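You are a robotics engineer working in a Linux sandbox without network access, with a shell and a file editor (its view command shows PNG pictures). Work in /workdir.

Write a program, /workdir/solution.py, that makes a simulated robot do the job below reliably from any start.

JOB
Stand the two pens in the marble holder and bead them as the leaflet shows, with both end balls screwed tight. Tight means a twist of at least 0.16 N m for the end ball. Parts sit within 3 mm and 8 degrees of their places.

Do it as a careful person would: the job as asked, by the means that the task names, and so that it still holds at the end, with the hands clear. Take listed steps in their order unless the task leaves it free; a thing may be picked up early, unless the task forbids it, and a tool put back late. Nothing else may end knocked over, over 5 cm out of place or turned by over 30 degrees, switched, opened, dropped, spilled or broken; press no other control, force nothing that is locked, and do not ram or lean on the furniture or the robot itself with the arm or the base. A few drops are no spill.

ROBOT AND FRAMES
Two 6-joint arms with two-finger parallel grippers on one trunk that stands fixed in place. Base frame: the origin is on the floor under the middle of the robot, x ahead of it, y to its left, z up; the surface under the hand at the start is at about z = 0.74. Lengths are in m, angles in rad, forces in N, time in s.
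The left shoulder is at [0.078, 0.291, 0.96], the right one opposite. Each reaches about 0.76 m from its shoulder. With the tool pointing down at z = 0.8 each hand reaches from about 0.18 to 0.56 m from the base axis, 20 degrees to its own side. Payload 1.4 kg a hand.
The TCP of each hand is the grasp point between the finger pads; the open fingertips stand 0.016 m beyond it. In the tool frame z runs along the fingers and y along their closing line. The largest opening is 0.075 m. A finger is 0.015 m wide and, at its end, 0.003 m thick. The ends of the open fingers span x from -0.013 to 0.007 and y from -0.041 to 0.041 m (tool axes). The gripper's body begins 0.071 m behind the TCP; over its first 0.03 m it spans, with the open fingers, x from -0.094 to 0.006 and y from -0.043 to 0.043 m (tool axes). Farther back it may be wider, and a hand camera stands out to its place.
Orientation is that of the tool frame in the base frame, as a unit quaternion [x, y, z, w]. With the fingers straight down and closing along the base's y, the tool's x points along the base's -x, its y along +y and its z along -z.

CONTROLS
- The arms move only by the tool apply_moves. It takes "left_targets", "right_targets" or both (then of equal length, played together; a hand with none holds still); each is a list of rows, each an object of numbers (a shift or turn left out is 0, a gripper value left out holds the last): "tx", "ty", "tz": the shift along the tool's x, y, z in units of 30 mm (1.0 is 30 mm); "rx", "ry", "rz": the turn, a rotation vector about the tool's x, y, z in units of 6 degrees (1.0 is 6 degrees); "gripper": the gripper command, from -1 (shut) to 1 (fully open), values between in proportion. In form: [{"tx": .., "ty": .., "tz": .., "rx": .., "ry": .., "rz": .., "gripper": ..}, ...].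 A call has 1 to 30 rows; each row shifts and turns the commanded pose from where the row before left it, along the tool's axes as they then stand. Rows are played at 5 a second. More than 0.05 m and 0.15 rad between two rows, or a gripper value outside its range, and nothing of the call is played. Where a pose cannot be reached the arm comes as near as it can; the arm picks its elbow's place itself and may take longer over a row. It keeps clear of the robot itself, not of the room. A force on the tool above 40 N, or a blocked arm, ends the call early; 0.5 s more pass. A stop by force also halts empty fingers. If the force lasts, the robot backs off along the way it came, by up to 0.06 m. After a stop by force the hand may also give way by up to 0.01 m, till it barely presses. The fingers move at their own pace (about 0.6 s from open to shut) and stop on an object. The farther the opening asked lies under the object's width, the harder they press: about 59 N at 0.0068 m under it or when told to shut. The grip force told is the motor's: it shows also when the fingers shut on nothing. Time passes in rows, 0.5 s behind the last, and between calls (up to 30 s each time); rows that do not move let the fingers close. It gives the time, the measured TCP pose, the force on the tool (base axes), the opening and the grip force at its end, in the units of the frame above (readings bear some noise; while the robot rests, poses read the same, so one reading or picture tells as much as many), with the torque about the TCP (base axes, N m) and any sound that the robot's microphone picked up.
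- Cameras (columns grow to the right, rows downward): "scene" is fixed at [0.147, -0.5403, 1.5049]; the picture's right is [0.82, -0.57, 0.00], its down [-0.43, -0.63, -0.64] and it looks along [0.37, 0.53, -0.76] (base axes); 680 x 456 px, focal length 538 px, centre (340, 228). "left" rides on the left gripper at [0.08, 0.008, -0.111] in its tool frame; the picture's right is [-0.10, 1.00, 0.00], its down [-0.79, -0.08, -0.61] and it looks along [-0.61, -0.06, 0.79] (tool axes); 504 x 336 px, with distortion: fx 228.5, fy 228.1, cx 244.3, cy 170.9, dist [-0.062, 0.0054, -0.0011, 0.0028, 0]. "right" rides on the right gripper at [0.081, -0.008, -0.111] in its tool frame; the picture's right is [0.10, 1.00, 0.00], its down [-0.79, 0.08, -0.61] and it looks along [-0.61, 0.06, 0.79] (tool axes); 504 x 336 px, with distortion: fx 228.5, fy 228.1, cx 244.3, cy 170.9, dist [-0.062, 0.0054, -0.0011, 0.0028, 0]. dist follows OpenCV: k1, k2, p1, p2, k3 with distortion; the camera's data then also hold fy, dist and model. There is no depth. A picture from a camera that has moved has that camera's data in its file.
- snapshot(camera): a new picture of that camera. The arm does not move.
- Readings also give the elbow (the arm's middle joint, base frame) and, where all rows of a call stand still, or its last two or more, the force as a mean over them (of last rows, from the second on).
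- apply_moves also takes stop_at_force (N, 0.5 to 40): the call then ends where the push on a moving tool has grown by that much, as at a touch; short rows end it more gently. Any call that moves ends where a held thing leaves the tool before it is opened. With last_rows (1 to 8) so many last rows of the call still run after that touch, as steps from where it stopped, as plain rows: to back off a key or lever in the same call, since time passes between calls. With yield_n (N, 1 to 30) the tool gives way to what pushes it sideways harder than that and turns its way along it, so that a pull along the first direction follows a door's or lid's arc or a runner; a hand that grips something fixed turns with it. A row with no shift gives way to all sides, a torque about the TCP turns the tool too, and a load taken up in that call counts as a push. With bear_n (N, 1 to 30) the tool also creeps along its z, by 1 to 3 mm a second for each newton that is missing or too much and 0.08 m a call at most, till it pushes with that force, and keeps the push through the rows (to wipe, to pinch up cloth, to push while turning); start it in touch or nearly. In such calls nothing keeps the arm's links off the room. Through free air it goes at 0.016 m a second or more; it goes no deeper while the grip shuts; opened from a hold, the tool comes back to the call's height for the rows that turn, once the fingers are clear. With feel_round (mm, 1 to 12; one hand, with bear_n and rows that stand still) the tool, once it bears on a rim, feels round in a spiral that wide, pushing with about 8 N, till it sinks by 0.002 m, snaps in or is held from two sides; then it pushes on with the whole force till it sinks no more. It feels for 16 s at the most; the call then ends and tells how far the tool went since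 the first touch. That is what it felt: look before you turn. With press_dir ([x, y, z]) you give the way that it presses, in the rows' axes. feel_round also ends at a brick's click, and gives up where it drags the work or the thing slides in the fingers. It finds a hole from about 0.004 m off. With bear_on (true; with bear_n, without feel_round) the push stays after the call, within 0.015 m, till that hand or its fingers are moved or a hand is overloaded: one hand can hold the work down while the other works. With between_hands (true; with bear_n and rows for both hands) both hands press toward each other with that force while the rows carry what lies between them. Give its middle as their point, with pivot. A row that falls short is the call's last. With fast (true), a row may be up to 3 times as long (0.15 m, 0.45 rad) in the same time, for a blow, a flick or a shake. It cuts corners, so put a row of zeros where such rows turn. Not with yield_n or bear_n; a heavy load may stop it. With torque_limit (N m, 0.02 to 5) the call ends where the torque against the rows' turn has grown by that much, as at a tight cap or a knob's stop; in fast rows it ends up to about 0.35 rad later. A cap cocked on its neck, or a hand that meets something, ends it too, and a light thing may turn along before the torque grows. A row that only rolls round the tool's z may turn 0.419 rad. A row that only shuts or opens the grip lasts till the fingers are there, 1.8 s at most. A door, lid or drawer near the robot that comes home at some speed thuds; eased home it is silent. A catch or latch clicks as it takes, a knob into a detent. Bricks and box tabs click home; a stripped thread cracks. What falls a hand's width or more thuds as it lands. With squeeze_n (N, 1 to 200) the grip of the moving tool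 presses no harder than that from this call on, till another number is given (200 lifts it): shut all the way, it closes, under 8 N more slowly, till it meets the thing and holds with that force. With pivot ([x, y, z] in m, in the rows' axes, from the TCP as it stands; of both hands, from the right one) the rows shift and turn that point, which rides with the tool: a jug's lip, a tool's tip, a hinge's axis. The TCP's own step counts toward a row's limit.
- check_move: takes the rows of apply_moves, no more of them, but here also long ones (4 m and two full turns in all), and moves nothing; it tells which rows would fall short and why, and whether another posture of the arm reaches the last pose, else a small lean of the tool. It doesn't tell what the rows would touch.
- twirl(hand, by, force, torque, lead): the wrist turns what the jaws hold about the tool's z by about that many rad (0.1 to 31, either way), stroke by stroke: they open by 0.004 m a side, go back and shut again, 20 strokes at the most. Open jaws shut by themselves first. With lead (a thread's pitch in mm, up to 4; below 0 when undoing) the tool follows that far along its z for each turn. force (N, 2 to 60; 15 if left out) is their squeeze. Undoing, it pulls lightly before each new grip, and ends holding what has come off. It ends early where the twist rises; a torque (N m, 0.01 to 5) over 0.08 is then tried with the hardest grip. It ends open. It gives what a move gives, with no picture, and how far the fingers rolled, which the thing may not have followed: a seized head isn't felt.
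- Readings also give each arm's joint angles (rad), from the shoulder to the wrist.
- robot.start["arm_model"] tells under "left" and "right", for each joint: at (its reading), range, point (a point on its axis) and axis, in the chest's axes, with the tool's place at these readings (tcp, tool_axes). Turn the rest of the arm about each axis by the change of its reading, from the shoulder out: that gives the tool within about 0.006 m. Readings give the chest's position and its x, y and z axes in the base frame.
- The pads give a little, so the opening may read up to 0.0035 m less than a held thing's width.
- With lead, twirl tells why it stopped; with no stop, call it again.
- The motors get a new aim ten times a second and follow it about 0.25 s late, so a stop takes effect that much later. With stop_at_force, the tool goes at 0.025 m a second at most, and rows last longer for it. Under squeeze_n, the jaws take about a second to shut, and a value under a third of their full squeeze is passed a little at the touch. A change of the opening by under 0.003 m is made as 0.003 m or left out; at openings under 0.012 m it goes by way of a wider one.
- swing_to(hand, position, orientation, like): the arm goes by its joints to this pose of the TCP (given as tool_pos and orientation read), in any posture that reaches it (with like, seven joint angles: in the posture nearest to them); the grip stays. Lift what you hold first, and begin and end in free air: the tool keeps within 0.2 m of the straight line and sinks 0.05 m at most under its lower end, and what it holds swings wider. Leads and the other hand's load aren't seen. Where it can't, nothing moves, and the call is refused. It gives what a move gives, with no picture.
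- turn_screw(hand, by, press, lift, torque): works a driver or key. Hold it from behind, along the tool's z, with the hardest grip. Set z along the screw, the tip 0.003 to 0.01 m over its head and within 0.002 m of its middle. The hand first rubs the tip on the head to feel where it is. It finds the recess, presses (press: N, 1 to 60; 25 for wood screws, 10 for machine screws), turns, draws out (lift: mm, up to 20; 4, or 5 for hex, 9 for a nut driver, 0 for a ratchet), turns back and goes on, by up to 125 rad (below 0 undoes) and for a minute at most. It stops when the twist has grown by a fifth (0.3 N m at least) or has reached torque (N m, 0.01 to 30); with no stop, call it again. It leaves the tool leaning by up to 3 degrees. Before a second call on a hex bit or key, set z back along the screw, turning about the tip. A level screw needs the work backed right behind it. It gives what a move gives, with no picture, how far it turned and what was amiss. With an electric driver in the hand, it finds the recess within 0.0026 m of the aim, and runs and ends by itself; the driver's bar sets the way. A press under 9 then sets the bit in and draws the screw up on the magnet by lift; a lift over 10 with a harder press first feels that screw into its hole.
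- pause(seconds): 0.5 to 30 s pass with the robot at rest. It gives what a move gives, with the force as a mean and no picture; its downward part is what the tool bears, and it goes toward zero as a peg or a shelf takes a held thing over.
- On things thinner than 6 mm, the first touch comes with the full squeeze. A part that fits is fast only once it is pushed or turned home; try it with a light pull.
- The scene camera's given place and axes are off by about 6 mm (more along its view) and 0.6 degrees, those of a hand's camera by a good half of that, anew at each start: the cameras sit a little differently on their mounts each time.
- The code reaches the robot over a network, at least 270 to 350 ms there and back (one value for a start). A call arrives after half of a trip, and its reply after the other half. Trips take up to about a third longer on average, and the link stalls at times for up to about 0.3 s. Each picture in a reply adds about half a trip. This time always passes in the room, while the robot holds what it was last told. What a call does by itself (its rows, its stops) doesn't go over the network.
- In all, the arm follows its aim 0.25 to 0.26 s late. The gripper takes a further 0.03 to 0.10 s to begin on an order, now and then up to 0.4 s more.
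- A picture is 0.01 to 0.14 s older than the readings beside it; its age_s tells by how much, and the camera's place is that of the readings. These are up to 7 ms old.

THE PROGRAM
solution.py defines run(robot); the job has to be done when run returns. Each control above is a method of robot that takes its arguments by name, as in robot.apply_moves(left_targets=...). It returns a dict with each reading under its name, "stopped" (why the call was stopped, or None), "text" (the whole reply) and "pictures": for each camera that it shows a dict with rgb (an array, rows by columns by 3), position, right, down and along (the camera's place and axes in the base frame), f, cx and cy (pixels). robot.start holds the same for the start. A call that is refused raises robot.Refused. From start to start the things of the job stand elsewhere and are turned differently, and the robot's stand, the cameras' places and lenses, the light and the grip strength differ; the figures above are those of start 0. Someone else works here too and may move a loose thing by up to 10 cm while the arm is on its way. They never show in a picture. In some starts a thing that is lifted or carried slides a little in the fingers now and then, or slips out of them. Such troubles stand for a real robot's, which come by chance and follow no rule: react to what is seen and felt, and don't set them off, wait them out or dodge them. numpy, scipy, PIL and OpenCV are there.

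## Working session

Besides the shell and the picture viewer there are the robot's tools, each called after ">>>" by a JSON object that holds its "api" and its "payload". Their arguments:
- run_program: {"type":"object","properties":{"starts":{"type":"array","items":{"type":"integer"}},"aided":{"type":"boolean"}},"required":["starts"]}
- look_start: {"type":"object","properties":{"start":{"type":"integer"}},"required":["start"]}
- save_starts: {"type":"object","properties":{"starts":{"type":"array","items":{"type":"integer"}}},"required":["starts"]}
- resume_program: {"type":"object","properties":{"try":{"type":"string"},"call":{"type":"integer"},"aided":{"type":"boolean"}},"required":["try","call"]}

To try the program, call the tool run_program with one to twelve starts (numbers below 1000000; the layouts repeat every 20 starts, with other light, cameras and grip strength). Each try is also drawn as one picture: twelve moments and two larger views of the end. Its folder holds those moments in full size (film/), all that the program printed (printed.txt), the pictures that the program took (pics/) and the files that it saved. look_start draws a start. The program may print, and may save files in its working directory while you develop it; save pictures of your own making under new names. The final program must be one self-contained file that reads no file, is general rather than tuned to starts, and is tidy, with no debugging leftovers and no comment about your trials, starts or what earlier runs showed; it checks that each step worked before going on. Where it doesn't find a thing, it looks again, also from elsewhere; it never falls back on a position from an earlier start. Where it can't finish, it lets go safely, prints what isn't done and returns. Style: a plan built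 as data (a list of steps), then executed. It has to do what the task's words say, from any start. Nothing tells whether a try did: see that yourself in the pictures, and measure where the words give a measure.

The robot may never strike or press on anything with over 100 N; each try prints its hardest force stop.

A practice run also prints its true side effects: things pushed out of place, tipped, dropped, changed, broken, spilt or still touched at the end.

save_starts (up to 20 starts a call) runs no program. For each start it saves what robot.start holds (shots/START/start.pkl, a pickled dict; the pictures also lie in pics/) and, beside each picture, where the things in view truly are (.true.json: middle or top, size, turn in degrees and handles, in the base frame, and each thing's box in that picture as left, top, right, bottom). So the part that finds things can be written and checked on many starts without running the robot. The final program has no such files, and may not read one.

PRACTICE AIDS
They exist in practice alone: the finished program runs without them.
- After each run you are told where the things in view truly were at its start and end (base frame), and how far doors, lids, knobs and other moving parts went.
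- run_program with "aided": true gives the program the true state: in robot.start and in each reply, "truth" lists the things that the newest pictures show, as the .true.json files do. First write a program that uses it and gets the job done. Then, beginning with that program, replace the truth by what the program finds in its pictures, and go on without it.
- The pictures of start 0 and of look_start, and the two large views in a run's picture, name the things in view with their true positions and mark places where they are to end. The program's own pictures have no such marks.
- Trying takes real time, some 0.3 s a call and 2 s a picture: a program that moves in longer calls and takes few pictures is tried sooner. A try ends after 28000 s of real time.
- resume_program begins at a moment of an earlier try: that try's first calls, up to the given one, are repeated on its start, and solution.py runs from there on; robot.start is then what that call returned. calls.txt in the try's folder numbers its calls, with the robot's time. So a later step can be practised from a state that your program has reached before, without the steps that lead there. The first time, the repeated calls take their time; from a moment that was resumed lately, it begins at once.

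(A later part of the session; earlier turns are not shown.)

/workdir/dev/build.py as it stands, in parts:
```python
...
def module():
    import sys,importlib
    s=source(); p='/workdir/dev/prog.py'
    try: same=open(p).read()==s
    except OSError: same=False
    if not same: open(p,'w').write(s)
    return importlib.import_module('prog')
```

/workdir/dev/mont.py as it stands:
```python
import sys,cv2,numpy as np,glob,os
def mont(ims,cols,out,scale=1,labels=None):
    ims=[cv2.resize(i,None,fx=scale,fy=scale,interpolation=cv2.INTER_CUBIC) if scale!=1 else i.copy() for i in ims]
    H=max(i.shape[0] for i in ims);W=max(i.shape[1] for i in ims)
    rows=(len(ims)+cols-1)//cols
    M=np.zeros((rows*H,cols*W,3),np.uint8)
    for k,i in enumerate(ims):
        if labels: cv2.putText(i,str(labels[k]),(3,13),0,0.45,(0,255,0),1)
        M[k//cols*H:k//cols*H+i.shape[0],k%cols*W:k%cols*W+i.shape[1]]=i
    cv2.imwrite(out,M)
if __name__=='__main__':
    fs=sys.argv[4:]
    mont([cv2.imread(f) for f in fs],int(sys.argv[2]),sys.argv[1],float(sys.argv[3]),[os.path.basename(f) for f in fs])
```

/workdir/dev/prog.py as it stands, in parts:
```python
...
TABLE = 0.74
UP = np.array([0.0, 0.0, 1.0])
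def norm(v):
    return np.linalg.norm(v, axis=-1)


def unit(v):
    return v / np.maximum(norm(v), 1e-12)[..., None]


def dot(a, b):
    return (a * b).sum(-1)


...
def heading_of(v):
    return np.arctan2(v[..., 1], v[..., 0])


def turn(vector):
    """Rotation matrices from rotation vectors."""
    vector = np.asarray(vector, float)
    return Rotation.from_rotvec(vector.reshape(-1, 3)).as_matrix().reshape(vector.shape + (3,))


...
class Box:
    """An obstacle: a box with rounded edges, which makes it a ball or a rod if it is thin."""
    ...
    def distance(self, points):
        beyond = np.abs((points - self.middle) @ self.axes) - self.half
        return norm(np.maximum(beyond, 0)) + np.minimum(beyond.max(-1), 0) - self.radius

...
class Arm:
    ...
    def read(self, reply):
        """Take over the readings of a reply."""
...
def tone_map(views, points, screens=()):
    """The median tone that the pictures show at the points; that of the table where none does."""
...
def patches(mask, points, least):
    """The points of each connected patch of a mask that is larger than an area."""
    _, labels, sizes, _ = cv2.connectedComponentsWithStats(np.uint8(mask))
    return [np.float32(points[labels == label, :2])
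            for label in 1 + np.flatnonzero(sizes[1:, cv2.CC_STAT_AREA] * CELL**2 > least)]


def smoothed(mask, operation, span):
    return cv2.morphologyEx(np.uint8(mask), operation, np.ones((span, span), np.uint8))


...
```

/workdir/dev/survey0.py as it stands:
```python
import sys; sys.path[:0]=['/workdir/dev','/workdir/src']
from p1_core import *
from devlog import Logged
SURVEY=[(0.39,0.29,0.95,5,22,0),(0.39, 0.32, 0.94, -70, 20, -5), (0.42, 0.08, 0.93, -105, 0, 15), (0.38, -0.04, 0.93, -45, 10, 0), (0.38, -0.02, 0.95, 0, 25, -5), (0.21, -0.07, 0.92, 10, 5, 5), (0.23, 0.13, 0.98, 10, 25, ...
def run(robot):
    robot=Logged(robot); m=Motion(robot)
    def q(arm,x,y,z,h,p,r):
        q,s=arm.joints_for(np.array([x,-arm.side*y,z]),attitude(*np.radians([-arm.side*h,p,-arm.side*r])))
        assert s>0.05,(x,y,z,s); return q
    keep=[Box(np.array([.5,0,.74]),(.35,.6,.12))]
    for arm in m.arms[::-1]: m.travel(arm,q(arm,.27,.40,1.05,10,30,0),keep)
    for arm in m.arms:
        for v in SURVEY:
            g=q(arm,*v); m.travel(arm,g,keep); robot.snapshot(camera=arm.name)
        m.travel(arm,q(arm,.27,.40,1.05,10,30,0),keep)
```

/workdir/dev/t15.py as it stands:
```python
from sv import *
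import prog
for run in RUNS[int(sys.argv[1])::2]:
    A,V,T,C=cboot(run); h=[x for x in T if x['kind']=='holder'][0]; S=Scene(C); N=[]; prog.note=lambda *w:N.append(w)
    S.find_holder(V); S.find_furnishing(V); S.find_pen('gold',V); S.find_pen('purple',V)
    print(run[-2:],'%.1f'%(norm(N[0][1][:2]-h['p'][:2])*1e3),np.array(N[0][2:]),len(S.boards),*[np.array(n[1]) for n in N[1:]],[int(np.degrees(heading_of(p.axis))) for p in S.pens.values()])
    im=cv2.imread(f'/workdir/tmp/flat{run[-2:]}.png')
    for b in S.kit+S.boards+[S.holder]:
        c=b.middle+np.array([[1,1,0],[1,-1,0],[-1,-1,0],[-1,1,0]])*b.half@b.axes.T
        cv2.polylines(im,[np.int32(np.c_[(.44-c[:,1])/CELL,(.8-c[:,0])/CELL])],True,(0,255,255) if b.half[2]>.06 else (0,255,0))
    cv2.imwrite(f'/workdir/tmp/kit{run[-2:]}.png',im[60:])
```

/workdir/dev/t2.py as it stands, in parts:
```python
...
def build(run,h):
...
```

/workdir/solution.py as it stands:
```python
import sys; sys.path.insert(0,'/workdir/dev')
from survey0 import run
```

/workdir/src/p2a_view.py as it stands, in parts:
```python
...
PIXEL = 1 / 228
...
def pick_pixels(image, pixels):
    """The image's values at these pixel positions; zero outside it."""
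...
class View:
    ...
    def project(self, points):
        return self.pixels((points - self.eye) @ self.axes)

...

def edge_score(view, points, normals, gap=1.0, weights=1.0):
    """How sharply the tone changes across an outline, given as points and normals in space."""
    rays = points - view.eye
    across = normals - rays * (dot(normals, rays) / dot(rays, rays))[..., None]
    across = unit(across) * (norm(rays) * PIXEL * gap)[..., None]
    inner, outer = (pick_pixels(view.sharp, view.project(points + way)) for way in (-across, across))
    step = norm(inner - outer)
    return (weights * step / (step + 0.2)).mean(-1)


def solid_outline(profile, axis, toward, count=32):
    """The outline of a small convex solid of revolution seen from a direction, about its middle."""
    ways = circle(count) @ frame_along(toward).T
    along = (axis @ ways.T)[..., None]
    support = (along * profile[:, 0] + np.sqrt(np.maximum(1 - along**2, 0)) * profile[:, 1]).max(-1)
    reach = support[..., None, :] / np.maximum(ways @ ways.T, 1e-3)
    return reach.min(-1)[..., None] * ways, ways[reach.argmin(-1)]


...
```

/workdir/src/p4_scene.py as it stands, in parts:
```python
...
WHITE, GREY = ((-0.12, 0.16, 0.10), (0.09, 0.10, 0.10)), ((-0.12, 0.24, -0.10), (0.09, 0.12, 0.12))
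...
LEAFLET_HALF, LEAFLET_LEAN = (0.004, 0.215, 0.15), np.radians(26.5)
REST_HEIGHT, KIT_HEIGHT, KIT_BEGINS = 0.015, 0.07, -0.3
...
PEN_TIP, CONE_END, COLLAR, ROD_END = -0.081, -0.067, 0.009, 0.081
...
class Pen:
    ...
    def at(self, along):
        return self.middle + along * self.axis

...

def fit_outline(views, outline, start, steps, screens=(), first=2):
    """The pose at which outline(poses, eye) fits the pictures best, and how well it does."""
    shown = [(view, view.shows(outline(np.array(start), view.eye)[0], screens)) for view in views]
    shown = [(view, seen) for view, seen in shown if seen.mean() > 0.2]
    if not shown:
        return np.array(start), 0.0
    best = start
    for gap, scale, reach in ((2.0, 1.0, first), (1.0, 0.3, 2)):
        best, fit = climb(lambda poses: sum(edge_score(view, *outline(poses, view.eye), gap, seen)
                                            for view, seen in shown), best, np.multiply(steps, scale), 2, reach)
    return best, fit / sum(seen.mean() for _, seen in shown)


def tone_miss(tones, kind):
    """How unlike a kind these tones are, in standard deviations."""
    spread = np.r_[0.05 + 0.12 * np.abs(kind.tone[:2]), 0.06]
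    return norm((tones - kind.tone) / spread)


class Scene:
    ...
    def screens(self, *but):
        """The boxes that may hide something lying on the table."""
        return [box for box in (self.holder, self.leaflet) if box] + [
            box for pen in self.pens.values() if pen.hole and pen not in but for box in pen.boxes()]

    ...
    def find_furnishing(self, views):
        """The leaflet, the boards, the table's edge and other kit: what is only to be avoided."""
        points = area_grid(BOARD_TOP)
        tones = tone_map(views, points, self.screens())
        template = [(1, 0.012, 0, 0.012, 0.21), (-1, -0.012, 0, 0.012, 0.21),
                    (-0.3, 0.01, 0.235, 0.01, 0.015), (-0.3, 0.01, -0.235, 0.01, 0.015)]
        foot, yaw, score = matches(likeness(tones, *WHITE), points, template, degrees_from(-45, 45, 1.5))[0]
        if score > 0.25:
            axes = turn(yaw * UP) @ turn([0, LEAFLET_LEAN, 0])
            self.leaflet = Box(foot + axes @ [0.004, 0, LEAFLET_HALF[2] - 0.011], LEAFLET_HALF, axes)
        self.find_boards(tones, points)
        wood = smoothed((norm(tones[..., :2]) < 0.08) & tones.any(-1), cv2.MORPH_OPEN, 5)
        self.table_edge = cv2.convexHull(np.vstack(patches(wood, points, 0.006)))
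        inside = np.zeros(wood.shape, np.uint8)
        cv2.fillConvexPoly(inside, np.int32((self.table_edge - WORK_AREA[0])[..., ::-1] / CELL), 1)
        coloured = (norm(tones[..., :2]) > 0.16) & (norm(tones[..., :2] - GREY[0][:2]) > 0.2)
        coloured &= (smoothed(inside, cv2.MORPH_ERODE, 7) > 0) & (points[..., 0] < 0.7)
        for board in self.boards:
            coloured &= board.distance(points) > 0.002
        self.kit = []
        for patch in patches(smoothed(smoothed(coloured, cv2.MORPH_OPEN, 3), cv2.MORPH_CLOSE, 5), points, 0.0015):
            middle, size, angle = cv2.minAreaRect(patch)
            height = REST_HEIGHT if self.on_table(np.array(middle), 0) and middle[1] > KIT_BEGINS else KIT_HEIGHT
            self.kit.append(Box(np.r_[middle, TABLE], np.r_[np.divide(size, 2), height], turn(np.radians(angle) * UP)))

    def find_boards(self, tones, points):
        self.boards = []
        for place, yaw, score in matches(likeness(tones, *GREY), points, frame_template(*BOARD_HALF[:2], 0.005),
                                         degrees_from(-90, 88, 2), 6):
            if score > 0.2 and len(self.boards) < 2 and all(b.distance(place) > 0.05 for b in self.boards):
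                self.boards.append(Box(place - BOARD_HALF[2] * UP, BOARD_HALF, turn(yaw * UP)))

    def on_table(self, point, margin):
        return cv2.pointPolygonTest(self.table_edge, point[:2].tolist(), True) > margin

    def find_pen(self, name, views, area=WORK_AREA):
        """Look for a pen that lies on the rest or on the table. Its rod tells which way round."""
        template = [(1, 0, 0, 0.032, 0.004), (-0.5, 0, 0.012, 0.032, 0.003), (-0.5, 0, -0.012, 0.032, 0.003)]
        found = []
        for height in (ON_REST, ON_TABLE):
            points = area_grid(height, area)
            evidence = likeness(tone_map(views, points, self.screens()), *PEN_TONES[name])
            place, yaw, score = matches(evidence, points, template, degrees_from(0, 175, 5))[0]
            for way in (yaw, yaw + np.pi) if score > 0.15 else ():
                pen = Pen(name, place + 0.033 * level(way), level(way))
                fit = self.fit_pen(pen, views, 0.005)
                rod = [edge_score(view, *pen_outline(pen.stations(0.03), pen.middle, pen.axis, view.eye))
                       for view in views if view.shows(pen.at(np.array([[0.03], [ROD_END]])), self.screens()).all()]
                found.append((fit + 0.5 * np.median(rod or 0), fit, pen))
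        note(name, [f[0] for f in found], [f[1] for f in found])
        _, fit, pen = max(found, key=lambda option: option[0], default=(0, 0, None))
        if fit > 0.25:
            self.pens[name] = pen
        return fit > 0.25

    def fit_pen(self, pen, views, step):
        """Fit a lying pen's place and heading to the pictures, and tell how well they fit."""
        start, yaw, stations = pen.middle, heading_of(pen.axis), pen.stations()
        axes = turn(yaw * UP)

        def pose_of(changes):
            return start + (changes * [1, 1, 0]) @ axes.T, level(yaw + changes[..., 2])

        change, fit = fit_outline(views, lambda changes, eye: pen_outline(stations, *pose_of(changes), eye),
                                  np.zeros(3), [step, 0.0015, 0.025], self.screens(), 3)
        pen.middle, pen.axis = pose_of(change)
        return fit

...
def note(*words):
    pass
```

View /workdir/tmp/m.png

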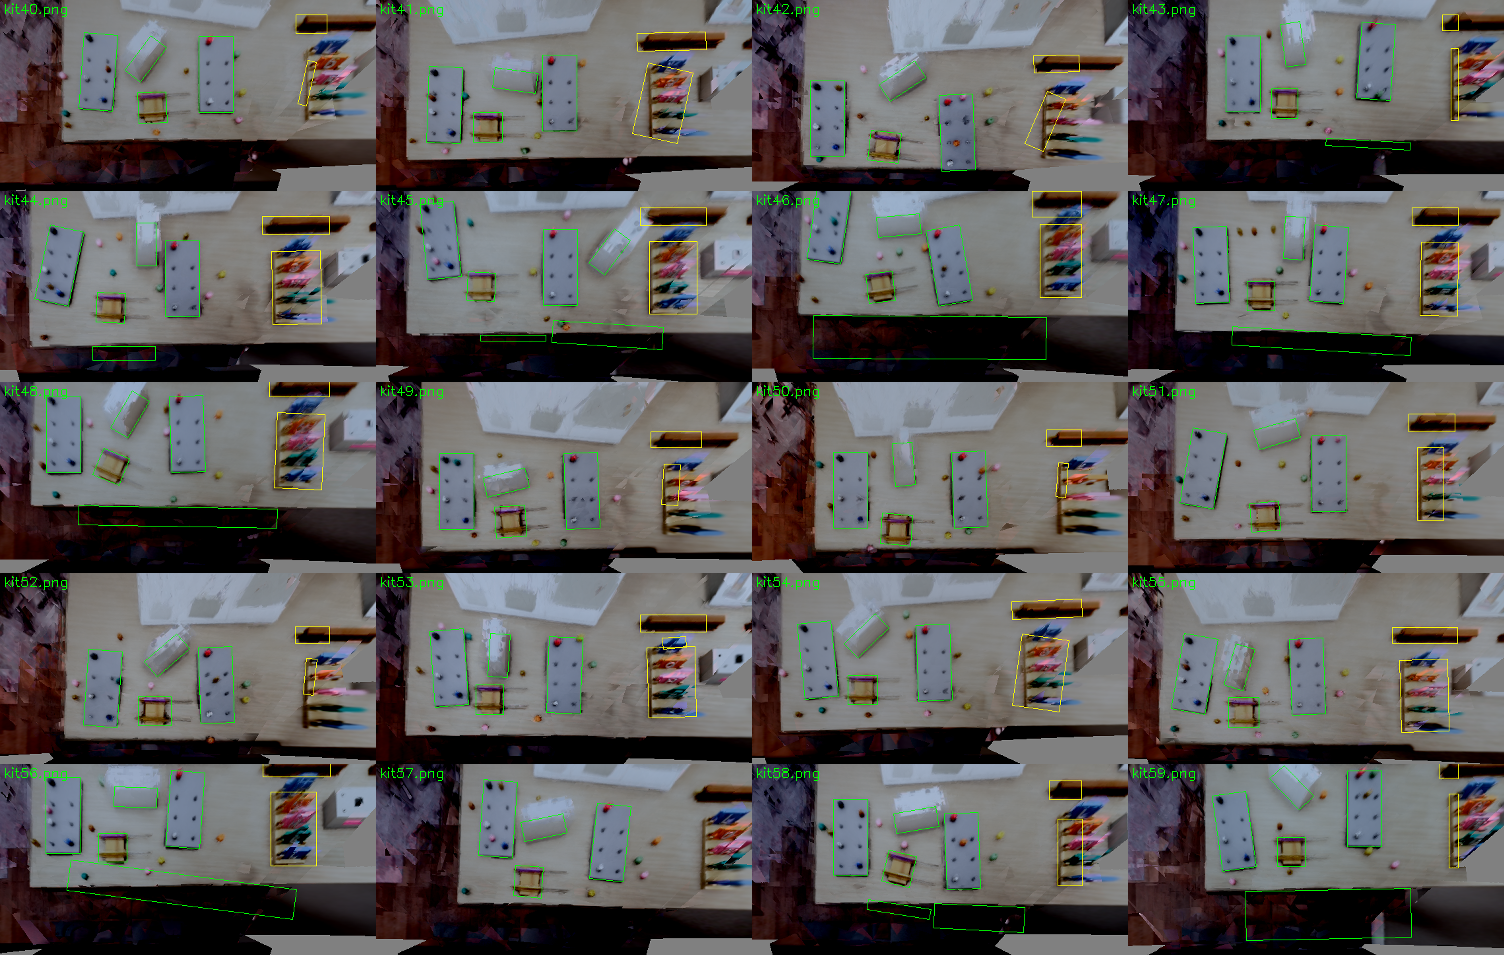

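```bash
cd /workdir; python3 - <<'EOF'
p='src/p4_scene.py'; s=open(p).read()
a=s.index('        self.find_boards(tones, points)'); b=s.index('    def find_boards(')
s=s[:a]+'''        self.find_boards(tones, points)
        wood = (norm(tones[..., :2]) < 0.08) & (tones[..., 2] > -0.2) & tones.any(-1)
        self.table = box_round(np.vstack(patches(smoothed(wood, cv2.MORPH_OPEN, 7), points, 0.006)), 0.1)
        coloured = (norm(tones[..., :2]) > 0.16) & (norm(tones[..., :2] - GREY[0][:2]) > 0.2)
        coloured &= self.on_table(points, 0.01) & (self.leaflet_gap(points) > 0.03)
        for board in self.boards:
            coloured &= board.distance(points) > 0.002
        coloured = smoothed(smoothed(coloured, cv2.MORPH_OPEN, 3), cv2.MORPH_CLOSE, 5)
        self.kit = [box_round(patch, REST_HEIGHT if patch[:, 1].min() > KIT_BEGINS else KIT_HEIGHT)
                    for patch in patches(coloured, points, 0.0015)]

'''+s[b:]
a=s.index('    def on_table('); b=s.index('    def find_pen(')
s=s[:a]+'''    def on_table(self, points, margin):
        return self.table.distance(points) < -margin

    def leaflet_gap(self, points):
        """How far in front of the leaflet, or beside it, the points lie."""
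        if not self.leaflet:
            return np.inf
        local = (points - self.leaflet.middle) @ self.leaflet.axes
        return np.maximum(-local[..., 0], np.abs(local[..., 1]) - LEAFLET_HALF[1])

'''+s[b:]
s=s.replace('''def tone_miss(''','''def box_round(patch, height):
    """The smallest box of a given height that stands on the table round a patch of points."""
    middle, size, angle = cv2.minAreaRect(patch)
    return Box(np.r_[middle, TABLE], np.r_[np.divide(size, 2), height], turn(np.radians(angle) * UP))


def rod_evidence(views, pen, screens):
    """How clearly a thin line, with the same ground on both sides, runs where a pen's rod should."""
    across = np.cross(pen.axis, UP) * np.arange(-0.008, 0.0085, 0.001)[:, None]
    tones = tone_map(views, pen.at(np.arange(0.028, ROD_END - 0.004, 0.002)[:, None, None]) + across, screens)
    line, left, right = tones[:, 5:-5], tones[:, :-10], tones[:, 10:]
    return np.median((np.minimum(norm(line - left), norm(line - right)) - norm(left - right)).max(1))


def tone_miss(''')
a=s.index('                rod = [edge_score'); b=s.index('        _, fit, pen = max(found')
s=s[:a]+'''                rod = rod_evidence(views, pen, self.screens())
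                found.append((fit + 0.2 * score + np.clip(rod, -0.05, 0.08), fit, pen))
                note(name, fit, score, rod, heading_of(pen.axis))
'''+s[b:]
open(p,'w').write(s)
EOF
cd dev; python3 - <<'EOF'
s=open('t15.py').read()
a=s.index("    print(run"); b=s.index("    im=")
s=s[:a]+'''    print(run[-2:],*['%s %.2f %.2f %.2f%s|'%(n[0][0],*n[1:4],'*' if n[4]<0 else '') for n in N[1:]],[int(np.degrees(heading_of(p.axis))) for p in S.pens.values()])
'''+s[b:]
s=s.replace("S.kit+S.boards+[S.holder]","S.kit+[S.table]")
open('t15.py','w').write(s)
EOF
python3 -c "import build; build.module()"; python3 t15.py 0 > ../tmp/a.txt & python3 t15.py 1 > ../tmp/b.txt; wait; sort ../tmp/a.txt ../tmp/b.txt | sed 's/0\././g'; cd ..;  python3 dev/mont.py tmp/m.png 4 0.6 tmp/kit[45]?.png
```

```text
40 g .37 .36 .00| g .45 .36 .02*| g .35 .40 -.00| g .41 .40 .02*| p .41 .73 .00| p .48 .73 .03*| p .38 .31 .00| p .42 .31 .01*| [-87, -86]
41 g .43 .60 -.01| g .48 .60 .03*| g .40 .38 -.00| g .43 .38 .05*| p .45 .80 .00| p .53 .80 .07*| p .38 .40 -.01| p .40 .40 -.01*| [-90, -90]
42 g .40 .56 .01| g .47 .56 .02*| g .37 .46 .00| g .45 .46 .00*| p .41 .74 .00| p .53 .74 .04*| p .38 .66 .01| p .47 .66 .05*| [-98, -97]
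43 g .37 .39 -.03| g .45 .39 .05*| g .40 .34 .03| g .38 .34 -.00*| p .40 .84 .00| p .50 .84 .05*| p .35 .38 -.01| p .41 .38 -.01*| [-92, -92]
44 g .40 .57 .01| g .49 .57 .04*| g .38 .32 .01| g .39 .32 .03*| p .42 .79 .00| p .48 .79 .05*| p .39 .60 .01| p .40 .60 -.01*| [-92, -92]
45 g .34 .38 .00| g .37 .38 .03*| g .35 .42 -.00| g .36 .42 -.02*| p .44 .69 -.06| p .42 .69 -.01*| p .46 .58 .04| p .38 .58 -.04*| [-90, 93]
46 g .37 .42 -.00| g .43 .42 .05*| g .35 .40 .00| g .37 .40 .00*| p .40 .66 .00| p .45 .66 .01*| p .35 .35 .00| p .38 .35 -.00*| [-81, -81]
47 g .40 .35 -.00| g .47 .35 .09*| g .39 .34 .01| g .40 .34 -.00*| p .43 .72 .00| p .50 .72 .07*| p .39 .35 -.00| p .41 .35 .04*| [-90, -91]
48 g .33 .36 -.01| g .38 .36 .02*| g .35 .36 -.01| g .35 .36 .01*| p .40 .72 -.00| p .43 .72 .00*| p .34 .31 .00| p .35 .31 -.02*| [-113, -113]
49 g .42 .60 -.01| g .49 .60 .04*| g .38 .24 -.02| g .40 .24 .01*| p .38 .76 .00| p .46 .76 .04*| p .35 .59 .00| p .41 .59 .03*| [-84, -84]
50 g .42 .58 -.00| g .47 .58 .02*| g .40 .40 .01| g .43 .40 .08*| p .44 .63 .00| p .50 .63 .09*| [-92, -91]
51 g .41 .61 -.01| g .44 .61 .03*| g .37 .27 -.06| g .35 .27 -.00*| p .37 .63 .01| p .48 .63 .10*| p .34 .49 .01| p .39 .49 .01*| [-88, -88]
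52 g .40 .67 .00| g .49 .67 .06*| g .35 .32 .00| g .39 .32 .01*| p .40 .77 .00| p .49 .77 .08*| p .36 .65 .01| p .43 .65 -.03*| [-92, -92]
53 g .46 .54 .09| g .53 .54 .05*| g .40 .38 -.04| g .45 .38 .07*| p .41 .85 -.03| p .46 .85 .01*| p .39 .46 -.03| p .40 .46 -.02*| [-90, -90]
54 g .43 .59 .01| g .46 .59 .02*| g .41 .29 -.04| g .39 .29 .03*| p .41 .72 .00| p .46 .72 .04*| p .36 .28 -.00| p .44 .28 .01*| [-89, -90]
55 g .46 .56 .03| g .47 .56 .06*| g .43 .57 .03| g .41 .57 .02*| p .43 .74 .00| p .55 .74 .01*| p .34 .51 .00| p .42 .51 -.01*| [-89, -90]
56 g .40 .42 .00| g .46 .42 .05*| g .41 .63 .01| g .42 .63 -.02*| p .45 .67 -.00| p .48 .67 .01*| p .40 .59 -.01| p .42 .59 -.00*| [-89, -90]
57 g .36 .40 .00| g .47 .40 .10*| g .35 .31 -.01| g .42 .31 .03*| p .40 .79 .00| p .50 .79 .07*| p .39 .42 .01| p .42 .42 .02*| [-94, -94]
58 g .37 .27 -.00| g .46 .27 .05*| g .39 .35 -.00| g .43 .35 .01*| p .41 .88 .00| p .51 .88 .09*| p .38 .39 .00| p .44 .39 -.01*| [-104, -103]
59 g .36 .52 .01| g .46 .52 .08*| g .35 .57 .01| g .40 .57 -.01*| p .41 .83 .00| p .51 .83 .03*| p .37 .48 -.01| p .42 .48 -.01*| [-88, -88]
```

View /workdir/tmp/m.png

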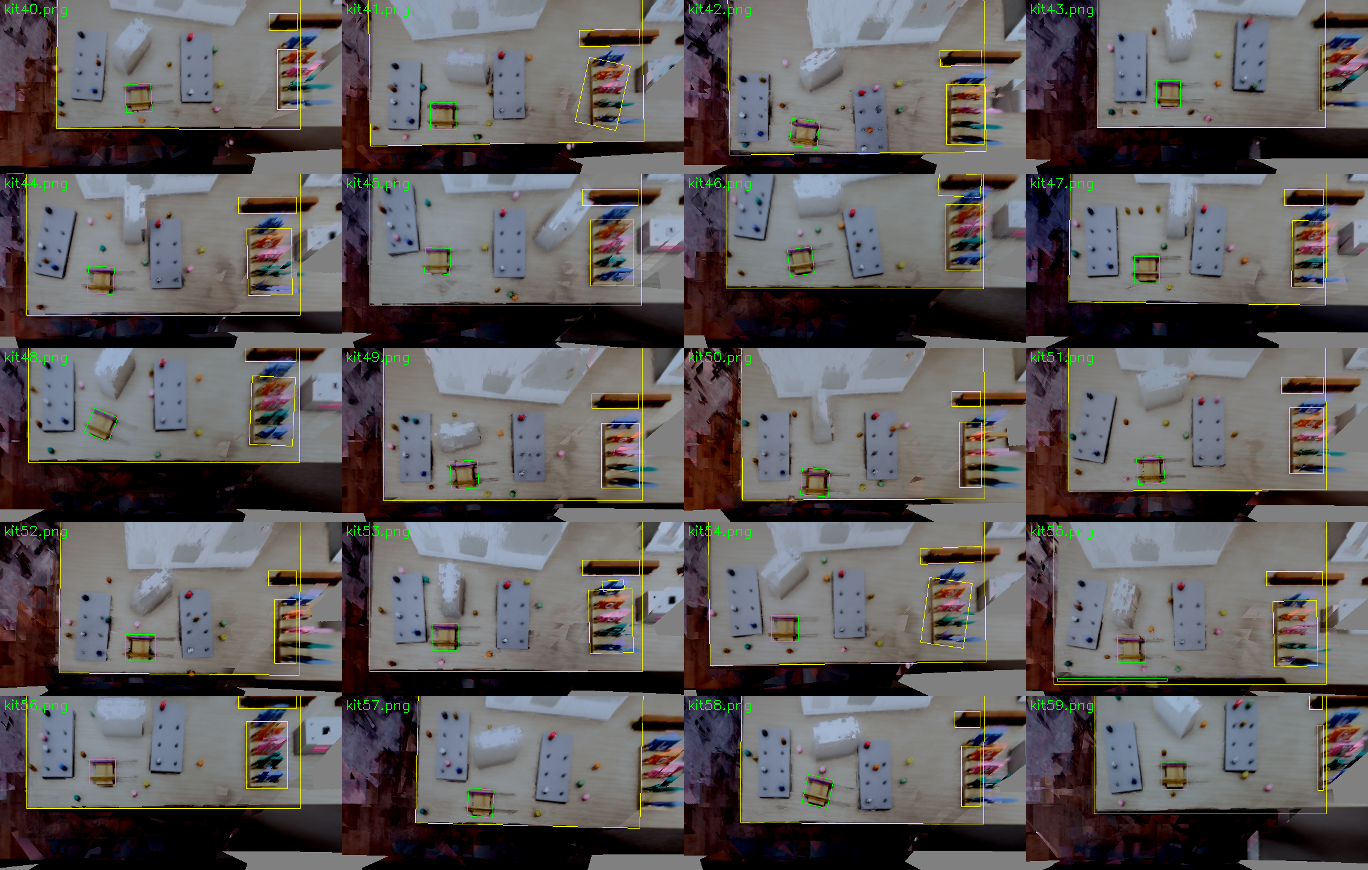

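```bash
cd /workdir; python3 - <<'EOF'
p='src/p2a_view.py'; s=open(p).read()
a=s.index('def edge_score('); b=s.index('def solid_outline(')
s=s[:a]+'''def edge_score(view, points, normals, gap=1.0, weights=1.0, paired=False):
    """How sharply the tone changes across an outline, given as points and normals in space.

    If its two halves are paired as the sides of something long, the weaker side counts for both.
    """
    rays = points - view.eye
    across = normals - rays * (dot(normals, rays) / dot(rays, rays))[..., None]
    across = unit(across) * (norm(rays) * PIXEL * gap)[..., None]
    inner, outer = (pick_pixels(view.sharp, view.project(points + way)) for way in (-across, across))
    step = norm(inner - outer)
    if paired:
        step = 0.2 * step + 0.8 * np.minimum(step, np.roll(step, step.shape[-1] // 2, -1))
    return (weights * step / (step + 0.2)).mean(-1)


'''+s[b:]
open(p,'w').write(s)
p='src/p4_scene.py'; s=open(p).read()
a=s.index('def rod_evidence('); b=s.index('def tone_miss(')
s=s[:a]+s[b:]
s=s.replace('''                rod = rod_evidence(views, pen, self.screens())
                found.append((fit + 0.2 * score + np.clip(rod, -0.05, 0.08), fit, pen))
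                note(name, fit, score, rod, heading_of(pen.axis))
''','''                found.append((fit + 0.1 * score, fit, pen))
                note(name, fit, score, 0, heading_of(pen.axis))
''')
s=s.replace("def fit_outline(views, outline, start, steps, screens=(), first=2):","def fit_outline(views, outline, start, steps, screens=(), first=2, paired=False):")
s=s.replace("edge_score(view, *outline(poses, view.eye), gap, seen)","edge_score(view, *outline(poses, view.eye), gap, seen, paired)")
s=s.replace("np.zeros(3), [step, 0.0015, 0.025], self.screens(), 3)","np.zeros(3), [step, 0.0015, 0.025], self.screens(), 3, True)")
s=s.replace("for gap, scale, reach in ((2.0, 1.0, first), (1.0, 0.3, 2)):","for gap, scale, reach in ((1.5, 1.0, first), (1.0, 0.3, 2)):")
s=s.replace(" Its rod tells which way round.","")
open(p,'w').write(s)
EOF
cd dev; sed -i "s/'%s %.2f %.2f %.2f%s|'%(n\[0\]\[0\],\*n\[1:4\]/'%s %.2f%s|'%(n[0][0],n[1]/; s/\[int(np.degrees(heading_of(p.axis))) for p in S.pens.values()\]/[np.r_[(p.middle-x['p'])*1e3,(np.degrees(heading_of(p.axis)-x['y'])+180)%180-90].round(1) for k,p in S.pens.items() for x in T if x['kind']==k]/" t15.py
python3 -c "import build; build.module()"; python3 t15.py 0 > ../tmp/a.txt & python3 t15.py 1 > ../tmp/b.txt; wait; sort ../tmp/a.txt ../tmp/b.txt | sed 's/0\././g;s/array//g;s/  */ /g'
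```

```text
40 g .33| g .39*| g .30| g .34*| p .37| p .43*| p .33| p .36*| [([-1.1, -.3, . , -1.2]), ([-.1, -.4, . , -1. ])]
41 g .37| g .43*| g .34| g .37*| p .42| p .49*| p .33| p .35*| [([ .8, .4, . , -.6]), ([ .3, .1, . , -.4])]
42 g .35| g .42*| g .32| g .38*| p .37| p .48*| p .35| p .42*| [([-.6, -1. , . , .1]), ([-.9, .8, . , -1. ])]
43 g .32| g .40*| g .34| g .32*| p .36| p .45*| p .30| p .35*| [([ .3, -.7, . , -1. ]), ([ .6, .9, . , -1.4])]
44 g .35| g .44*| g .32| g .34*| p .38| p .44*| p .34| p .33*| [([-1.4, .3, . , -.8]), ([-1. , .4, . , -.8])]
45 g .28| g .34*| g .31| g .30*| p .39| p .39*| p .42| p .33*| [([-.2, 2. , . , -.1]), ([ 2.9, 75.4, -12.5, 2.9])]
46 g .33| g .38*| g .30| g .30*| p .37| p .41*| p .30| p .32*| [([-.4, 1.4, . , -1.1]), ([-.3, .5, . , -1.1])]
47 g .36| g .43*| g .33| g .32*| p .39| p .46*| p .34| p .34*| [([-1.1, 2.5, . , -1.2]), ([-.5, 2.5, . , -1. ])]
48 g .30| g .34*| g .29| g .28*| p .37| p .39*| p .30| p .30*| [([-1.4, 2.9, . , -1.3]), ([-.1, -.1, . , -1.5])]
49 g .39| g .45*| g .32| g .34*| p .35| p .44*| p .31| p .36*| [([-.9, 1.2, . , -.4]), ([ .2, 1.4, . , -.9])]
50 g .38| g .40*| g .35| g .37*| p .40| p .50*| [([-.6, .9, . , -2.1]), ([-.7, 1.4, . , -1. ])]
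51 g .36| g .39*| g .31| g .29*| p .33| p .43*| p .29| p .32*| [([-.3, 2. , . , -.5]), ([ .8, .6, . , -1.2])]
52 g .38| g .45*| g .32| g .35*| p .36| p .45*| p .31| p .38*| [([ .1, -1.3, . , -.5]), ([ .1, -.4, . , -.7])]
53 g .42| g .48*| g .34| g .37*| p .36| p .41*| p .33| p .35*| [([-.3, -. , . , -1.1]), ([-.4, 2.3, . , -1.2])]
54 g .38| g .41*| g .34| g .32*| p .38| p .41*| p .31| p .37*| [([ .2, 1.2, -. , .1]), ([-.7, .4, -. , -.8])]
55 g .40| g .41*| g .36| g .34*| p .41| p .52*| p .30| p .36*| [([-.3, .6, . , -1. ]), ([-.3, .1, . , -.9])]
56 g .34| g .40*| g .34| g .35*| p .41| p .43*| p .36| p .36*| [([-.1, -.1, -. , -.9]), ([-1.3, .6, -. , -1.6])]
57 g .31| g .42*| g .30| g .35*| p .37| p .45*| p .34| p .35*| [([-.4, .9, -. , -1.1]), ([-.1, -.4, -. , -1. ])]
58 g .32| g .41*| g .33| g .36*| p .37| p .47*| p .34| p .39*| [([-1.5, .2, . , -1. ]), ([-.9, -.4, . , -.7])]
59 g .32| g .41*| g .29| g .33*| p .38| p .48*| p .32| p .37*| [([ .8, 1. , . , -.6]), ([ .5, -.1, . , -1.2])]
```

```bash
cd /workdir; for r in 018 020 021; do echo "=== $r"; sed -n '4,40p' runs/${r}_start15/solution.py | cut -c1-260; done; tail -12 runs/021_start15/printed.txt | cut -c1-200
```

```text
=== 018
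def run(robot):
    b=XBot(robot,15)
    b.call('pause',seconds=0.5)
    try:
        h='left'
        p,R=b.true(h); p=p.copy()
        b.grip(h,0,squeeze_n=20); b.go(h,p+Z*0.01,R,fix=0); b.truth(7,12); b.go(h,p,R,fix=0); b.grip(h,0.03); b.truth(7,12)
        b.go(h,p+Z*0.04,R,fix=0); b.goj(h,[0.33,0.25,1.0],ori(-60,30),fix=0)
        g='right'; R=ori(60,67); C=np.array([0.374,0.1125,0.808]); T=C-R[:,2]*0.011
        b.grip(g,0.03)
        b.goj(g,T-R[:,2]*0.06+Z*0.06,R,fix=0); b.go(g,T-R[:,2]*0.03+Z*0.003,R); b.snap(g); b.go(g,T,R,step=0.01); b.snap(g)
        b.grip(g,0,squeeze_n=200); b.rep(g,'hold'); b.truth(0,7,12); b.snap(g); b.snap(h)
        B=np.array([0.374,0.1125,0.9135])
        for pitch in (0,20,40):
            for yaw in (40,10,-20,-50,-80,-110,-140):
                R=ori(yaw,pitch); pp,RR,q,e=b.read_for(h,B-R[:,2]*0.009,R)
                r=robot.check_move(left_targets=b.rows(*b.pose(h),pp,RR,0.02,0.1))
                print(pitch,yaw,'%.3f'%e,r['text'].replace('\n',' | ')[:260])
    finally: b.save()
=== 020
def arc(b,h,B,y0,y1,pitch,dz=0,**k):
    n=int(abs(y1-y0)/7)+1; rows=[]; a=b.pose(h); q=b.q(h)
    for i in range(1,n+1):
        R=ori(y0+(y1-y0)*i/n,pitch); pp,RR,q,e=b.read_for(h,B+Z*dz*i/n-R[:,2]*0.009,R,q); rows+=b.rows(*a,pp,RR,0.045,0.145); a=(pp,RR)
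    return b.call('apply_moves',**{h+'_targets':rows},**k)
def run(robot):
    b=XBot(robot,15)
    b.call('pause',seconds=0.5)
    try:
        h='left'; B=np.array([0.3715,0.1147,0.9115]); R=ori(5,20)
        pass
        for i in range(10):
            b.grip(h,0,squeeze_n=20); T0=b.last[h+'_wrist_torque'][2]
            arc(b,h,B,5,-115,20); T=b.last['truth']; l=b.last
            print(i,'pen',T[7]['yaw'],T[7]['tilt'],'ball',T[12]['centre'],T[12]['yaw'],'F',l[h+'_wrist_force'],'Tz',T0,l[h+'_wrist_torque'][2],l['right_wrist_torque'][2],l['right_wrist_force'])
            b.grip(h,0.028); B[2]=T[12]['centre'][2]+0.0015
            arc(b,h,B,-115,5,20); b.go(h,B-R[:,2]*0.009,R,fix=0)
        b.snap(h)
    finally: b.save()
=== 021
def arc(b,h,B,y0,y1,pitch,dz=0,**k):
    n=int(abs(y1-y0)/7)+1; rows=[]; a=b.pose(h); q=b.q(h)
    for i in range(1,n+1):
        R=ori(y0+(y1-y0)*i/n,pitch); pp,RR,q,e=b.read_for(h,B+Z*dz*i/n-R[:,2]*0.009,R,q); rows+=b.rows(*a,pp,RR,0.045,0.145); a=(pp,RR)
    return b.call('apply_moves',**{h+'_targets':rows},**k)
def run(robot):
    b=XBot(robot,15)
    b.call('pause',seconds=0.5)
    try:
        h='left'; B=np.array([0.3715,0.1147,0.9115]); R=ori(5,20)
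        B[2]=0.9105
        for sq in (25,30,35,40,50,200,200):
            b.grip(h,0,squeeze_n=sq); l=b.last; T=l['truth']
            print(sq,'grip',l[h+'_grasp_force'],'pen',T[7]['yaw'],'ball',T[12]['yaw'],l[h+'_wrist_torque'][2],l['right_wrist_torque'][2])
            for y0,y1 in ((5,-5),(-5,-15),(-15,-45)):
                arc(b,h,B,y0,y1,20); l=b.last; T=l['truth']
                m=b.call('pause',seconds=1)
                print('   ',y1,'pen',T[7]['yaw'],T[7]['tilt'],'ball',T[12]['centre'][2],T[12]['yaw'],'Tz',l[h+'_wrist_torque'][2],l['right_wrist_torque'][2],'mean',m[h+'_wrist_torque'][2],m['right_wrist_torque'][2])
            b.grip(h,0.028)
            arc(b,h,B,-45,5,20); b.go(h,B-R[:,2]*0.009,R,fix=0)
        b.snap(h)
    finally: b.save()
50 grip 49.7 pen 30.0 ball 130.0 -0.05 -0.04
    -5 pen 30.0 1 ball 0.909 129.0 Tz 0.23 -0.14 mean 0.18 -0.12
    -15 pen 26.0 1 ball 0.909 122.0 Tz 0.3 -0.22 mean 0.28 -0.2
    -45 pen 23.0 1 ball 0.909 119.0 Tz 0.24 -0.16 mean 0.18 -0.18
200 grip 50.2 pen 23.0 ball 120.0 -0.03 -0.05
    -5 pen 23.0 1 ball 0.909 119.0 Tz 0.28 -0.19 mean 0.18 -0.12
    -15 pen 23.0 1 ball 0.909 119.0 Tz 0.28 -0.25 mean 0.24 -0.17
    -45 pen 23.0 1 ball 0.909 119.0 Tz 0.27 -0.22 mean 0.19 -0.18
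200 grip 50.0 pen 23.0 ball 120.0 -0.01 -0.06
    -5 pen 23.0 1 ball 0.909 119.0 Tz 0.23 -0.16 mean 0.17 -0.12
    -15 pen 23.0 1 ball 0.909 119.0 Tz 0.26 -0.2 mean 0.23 -0.17
    -45 pen 23.0 1 ball 0.909 119.0 Tz 0.21 -0.19 mean 0.18 -0.19
```

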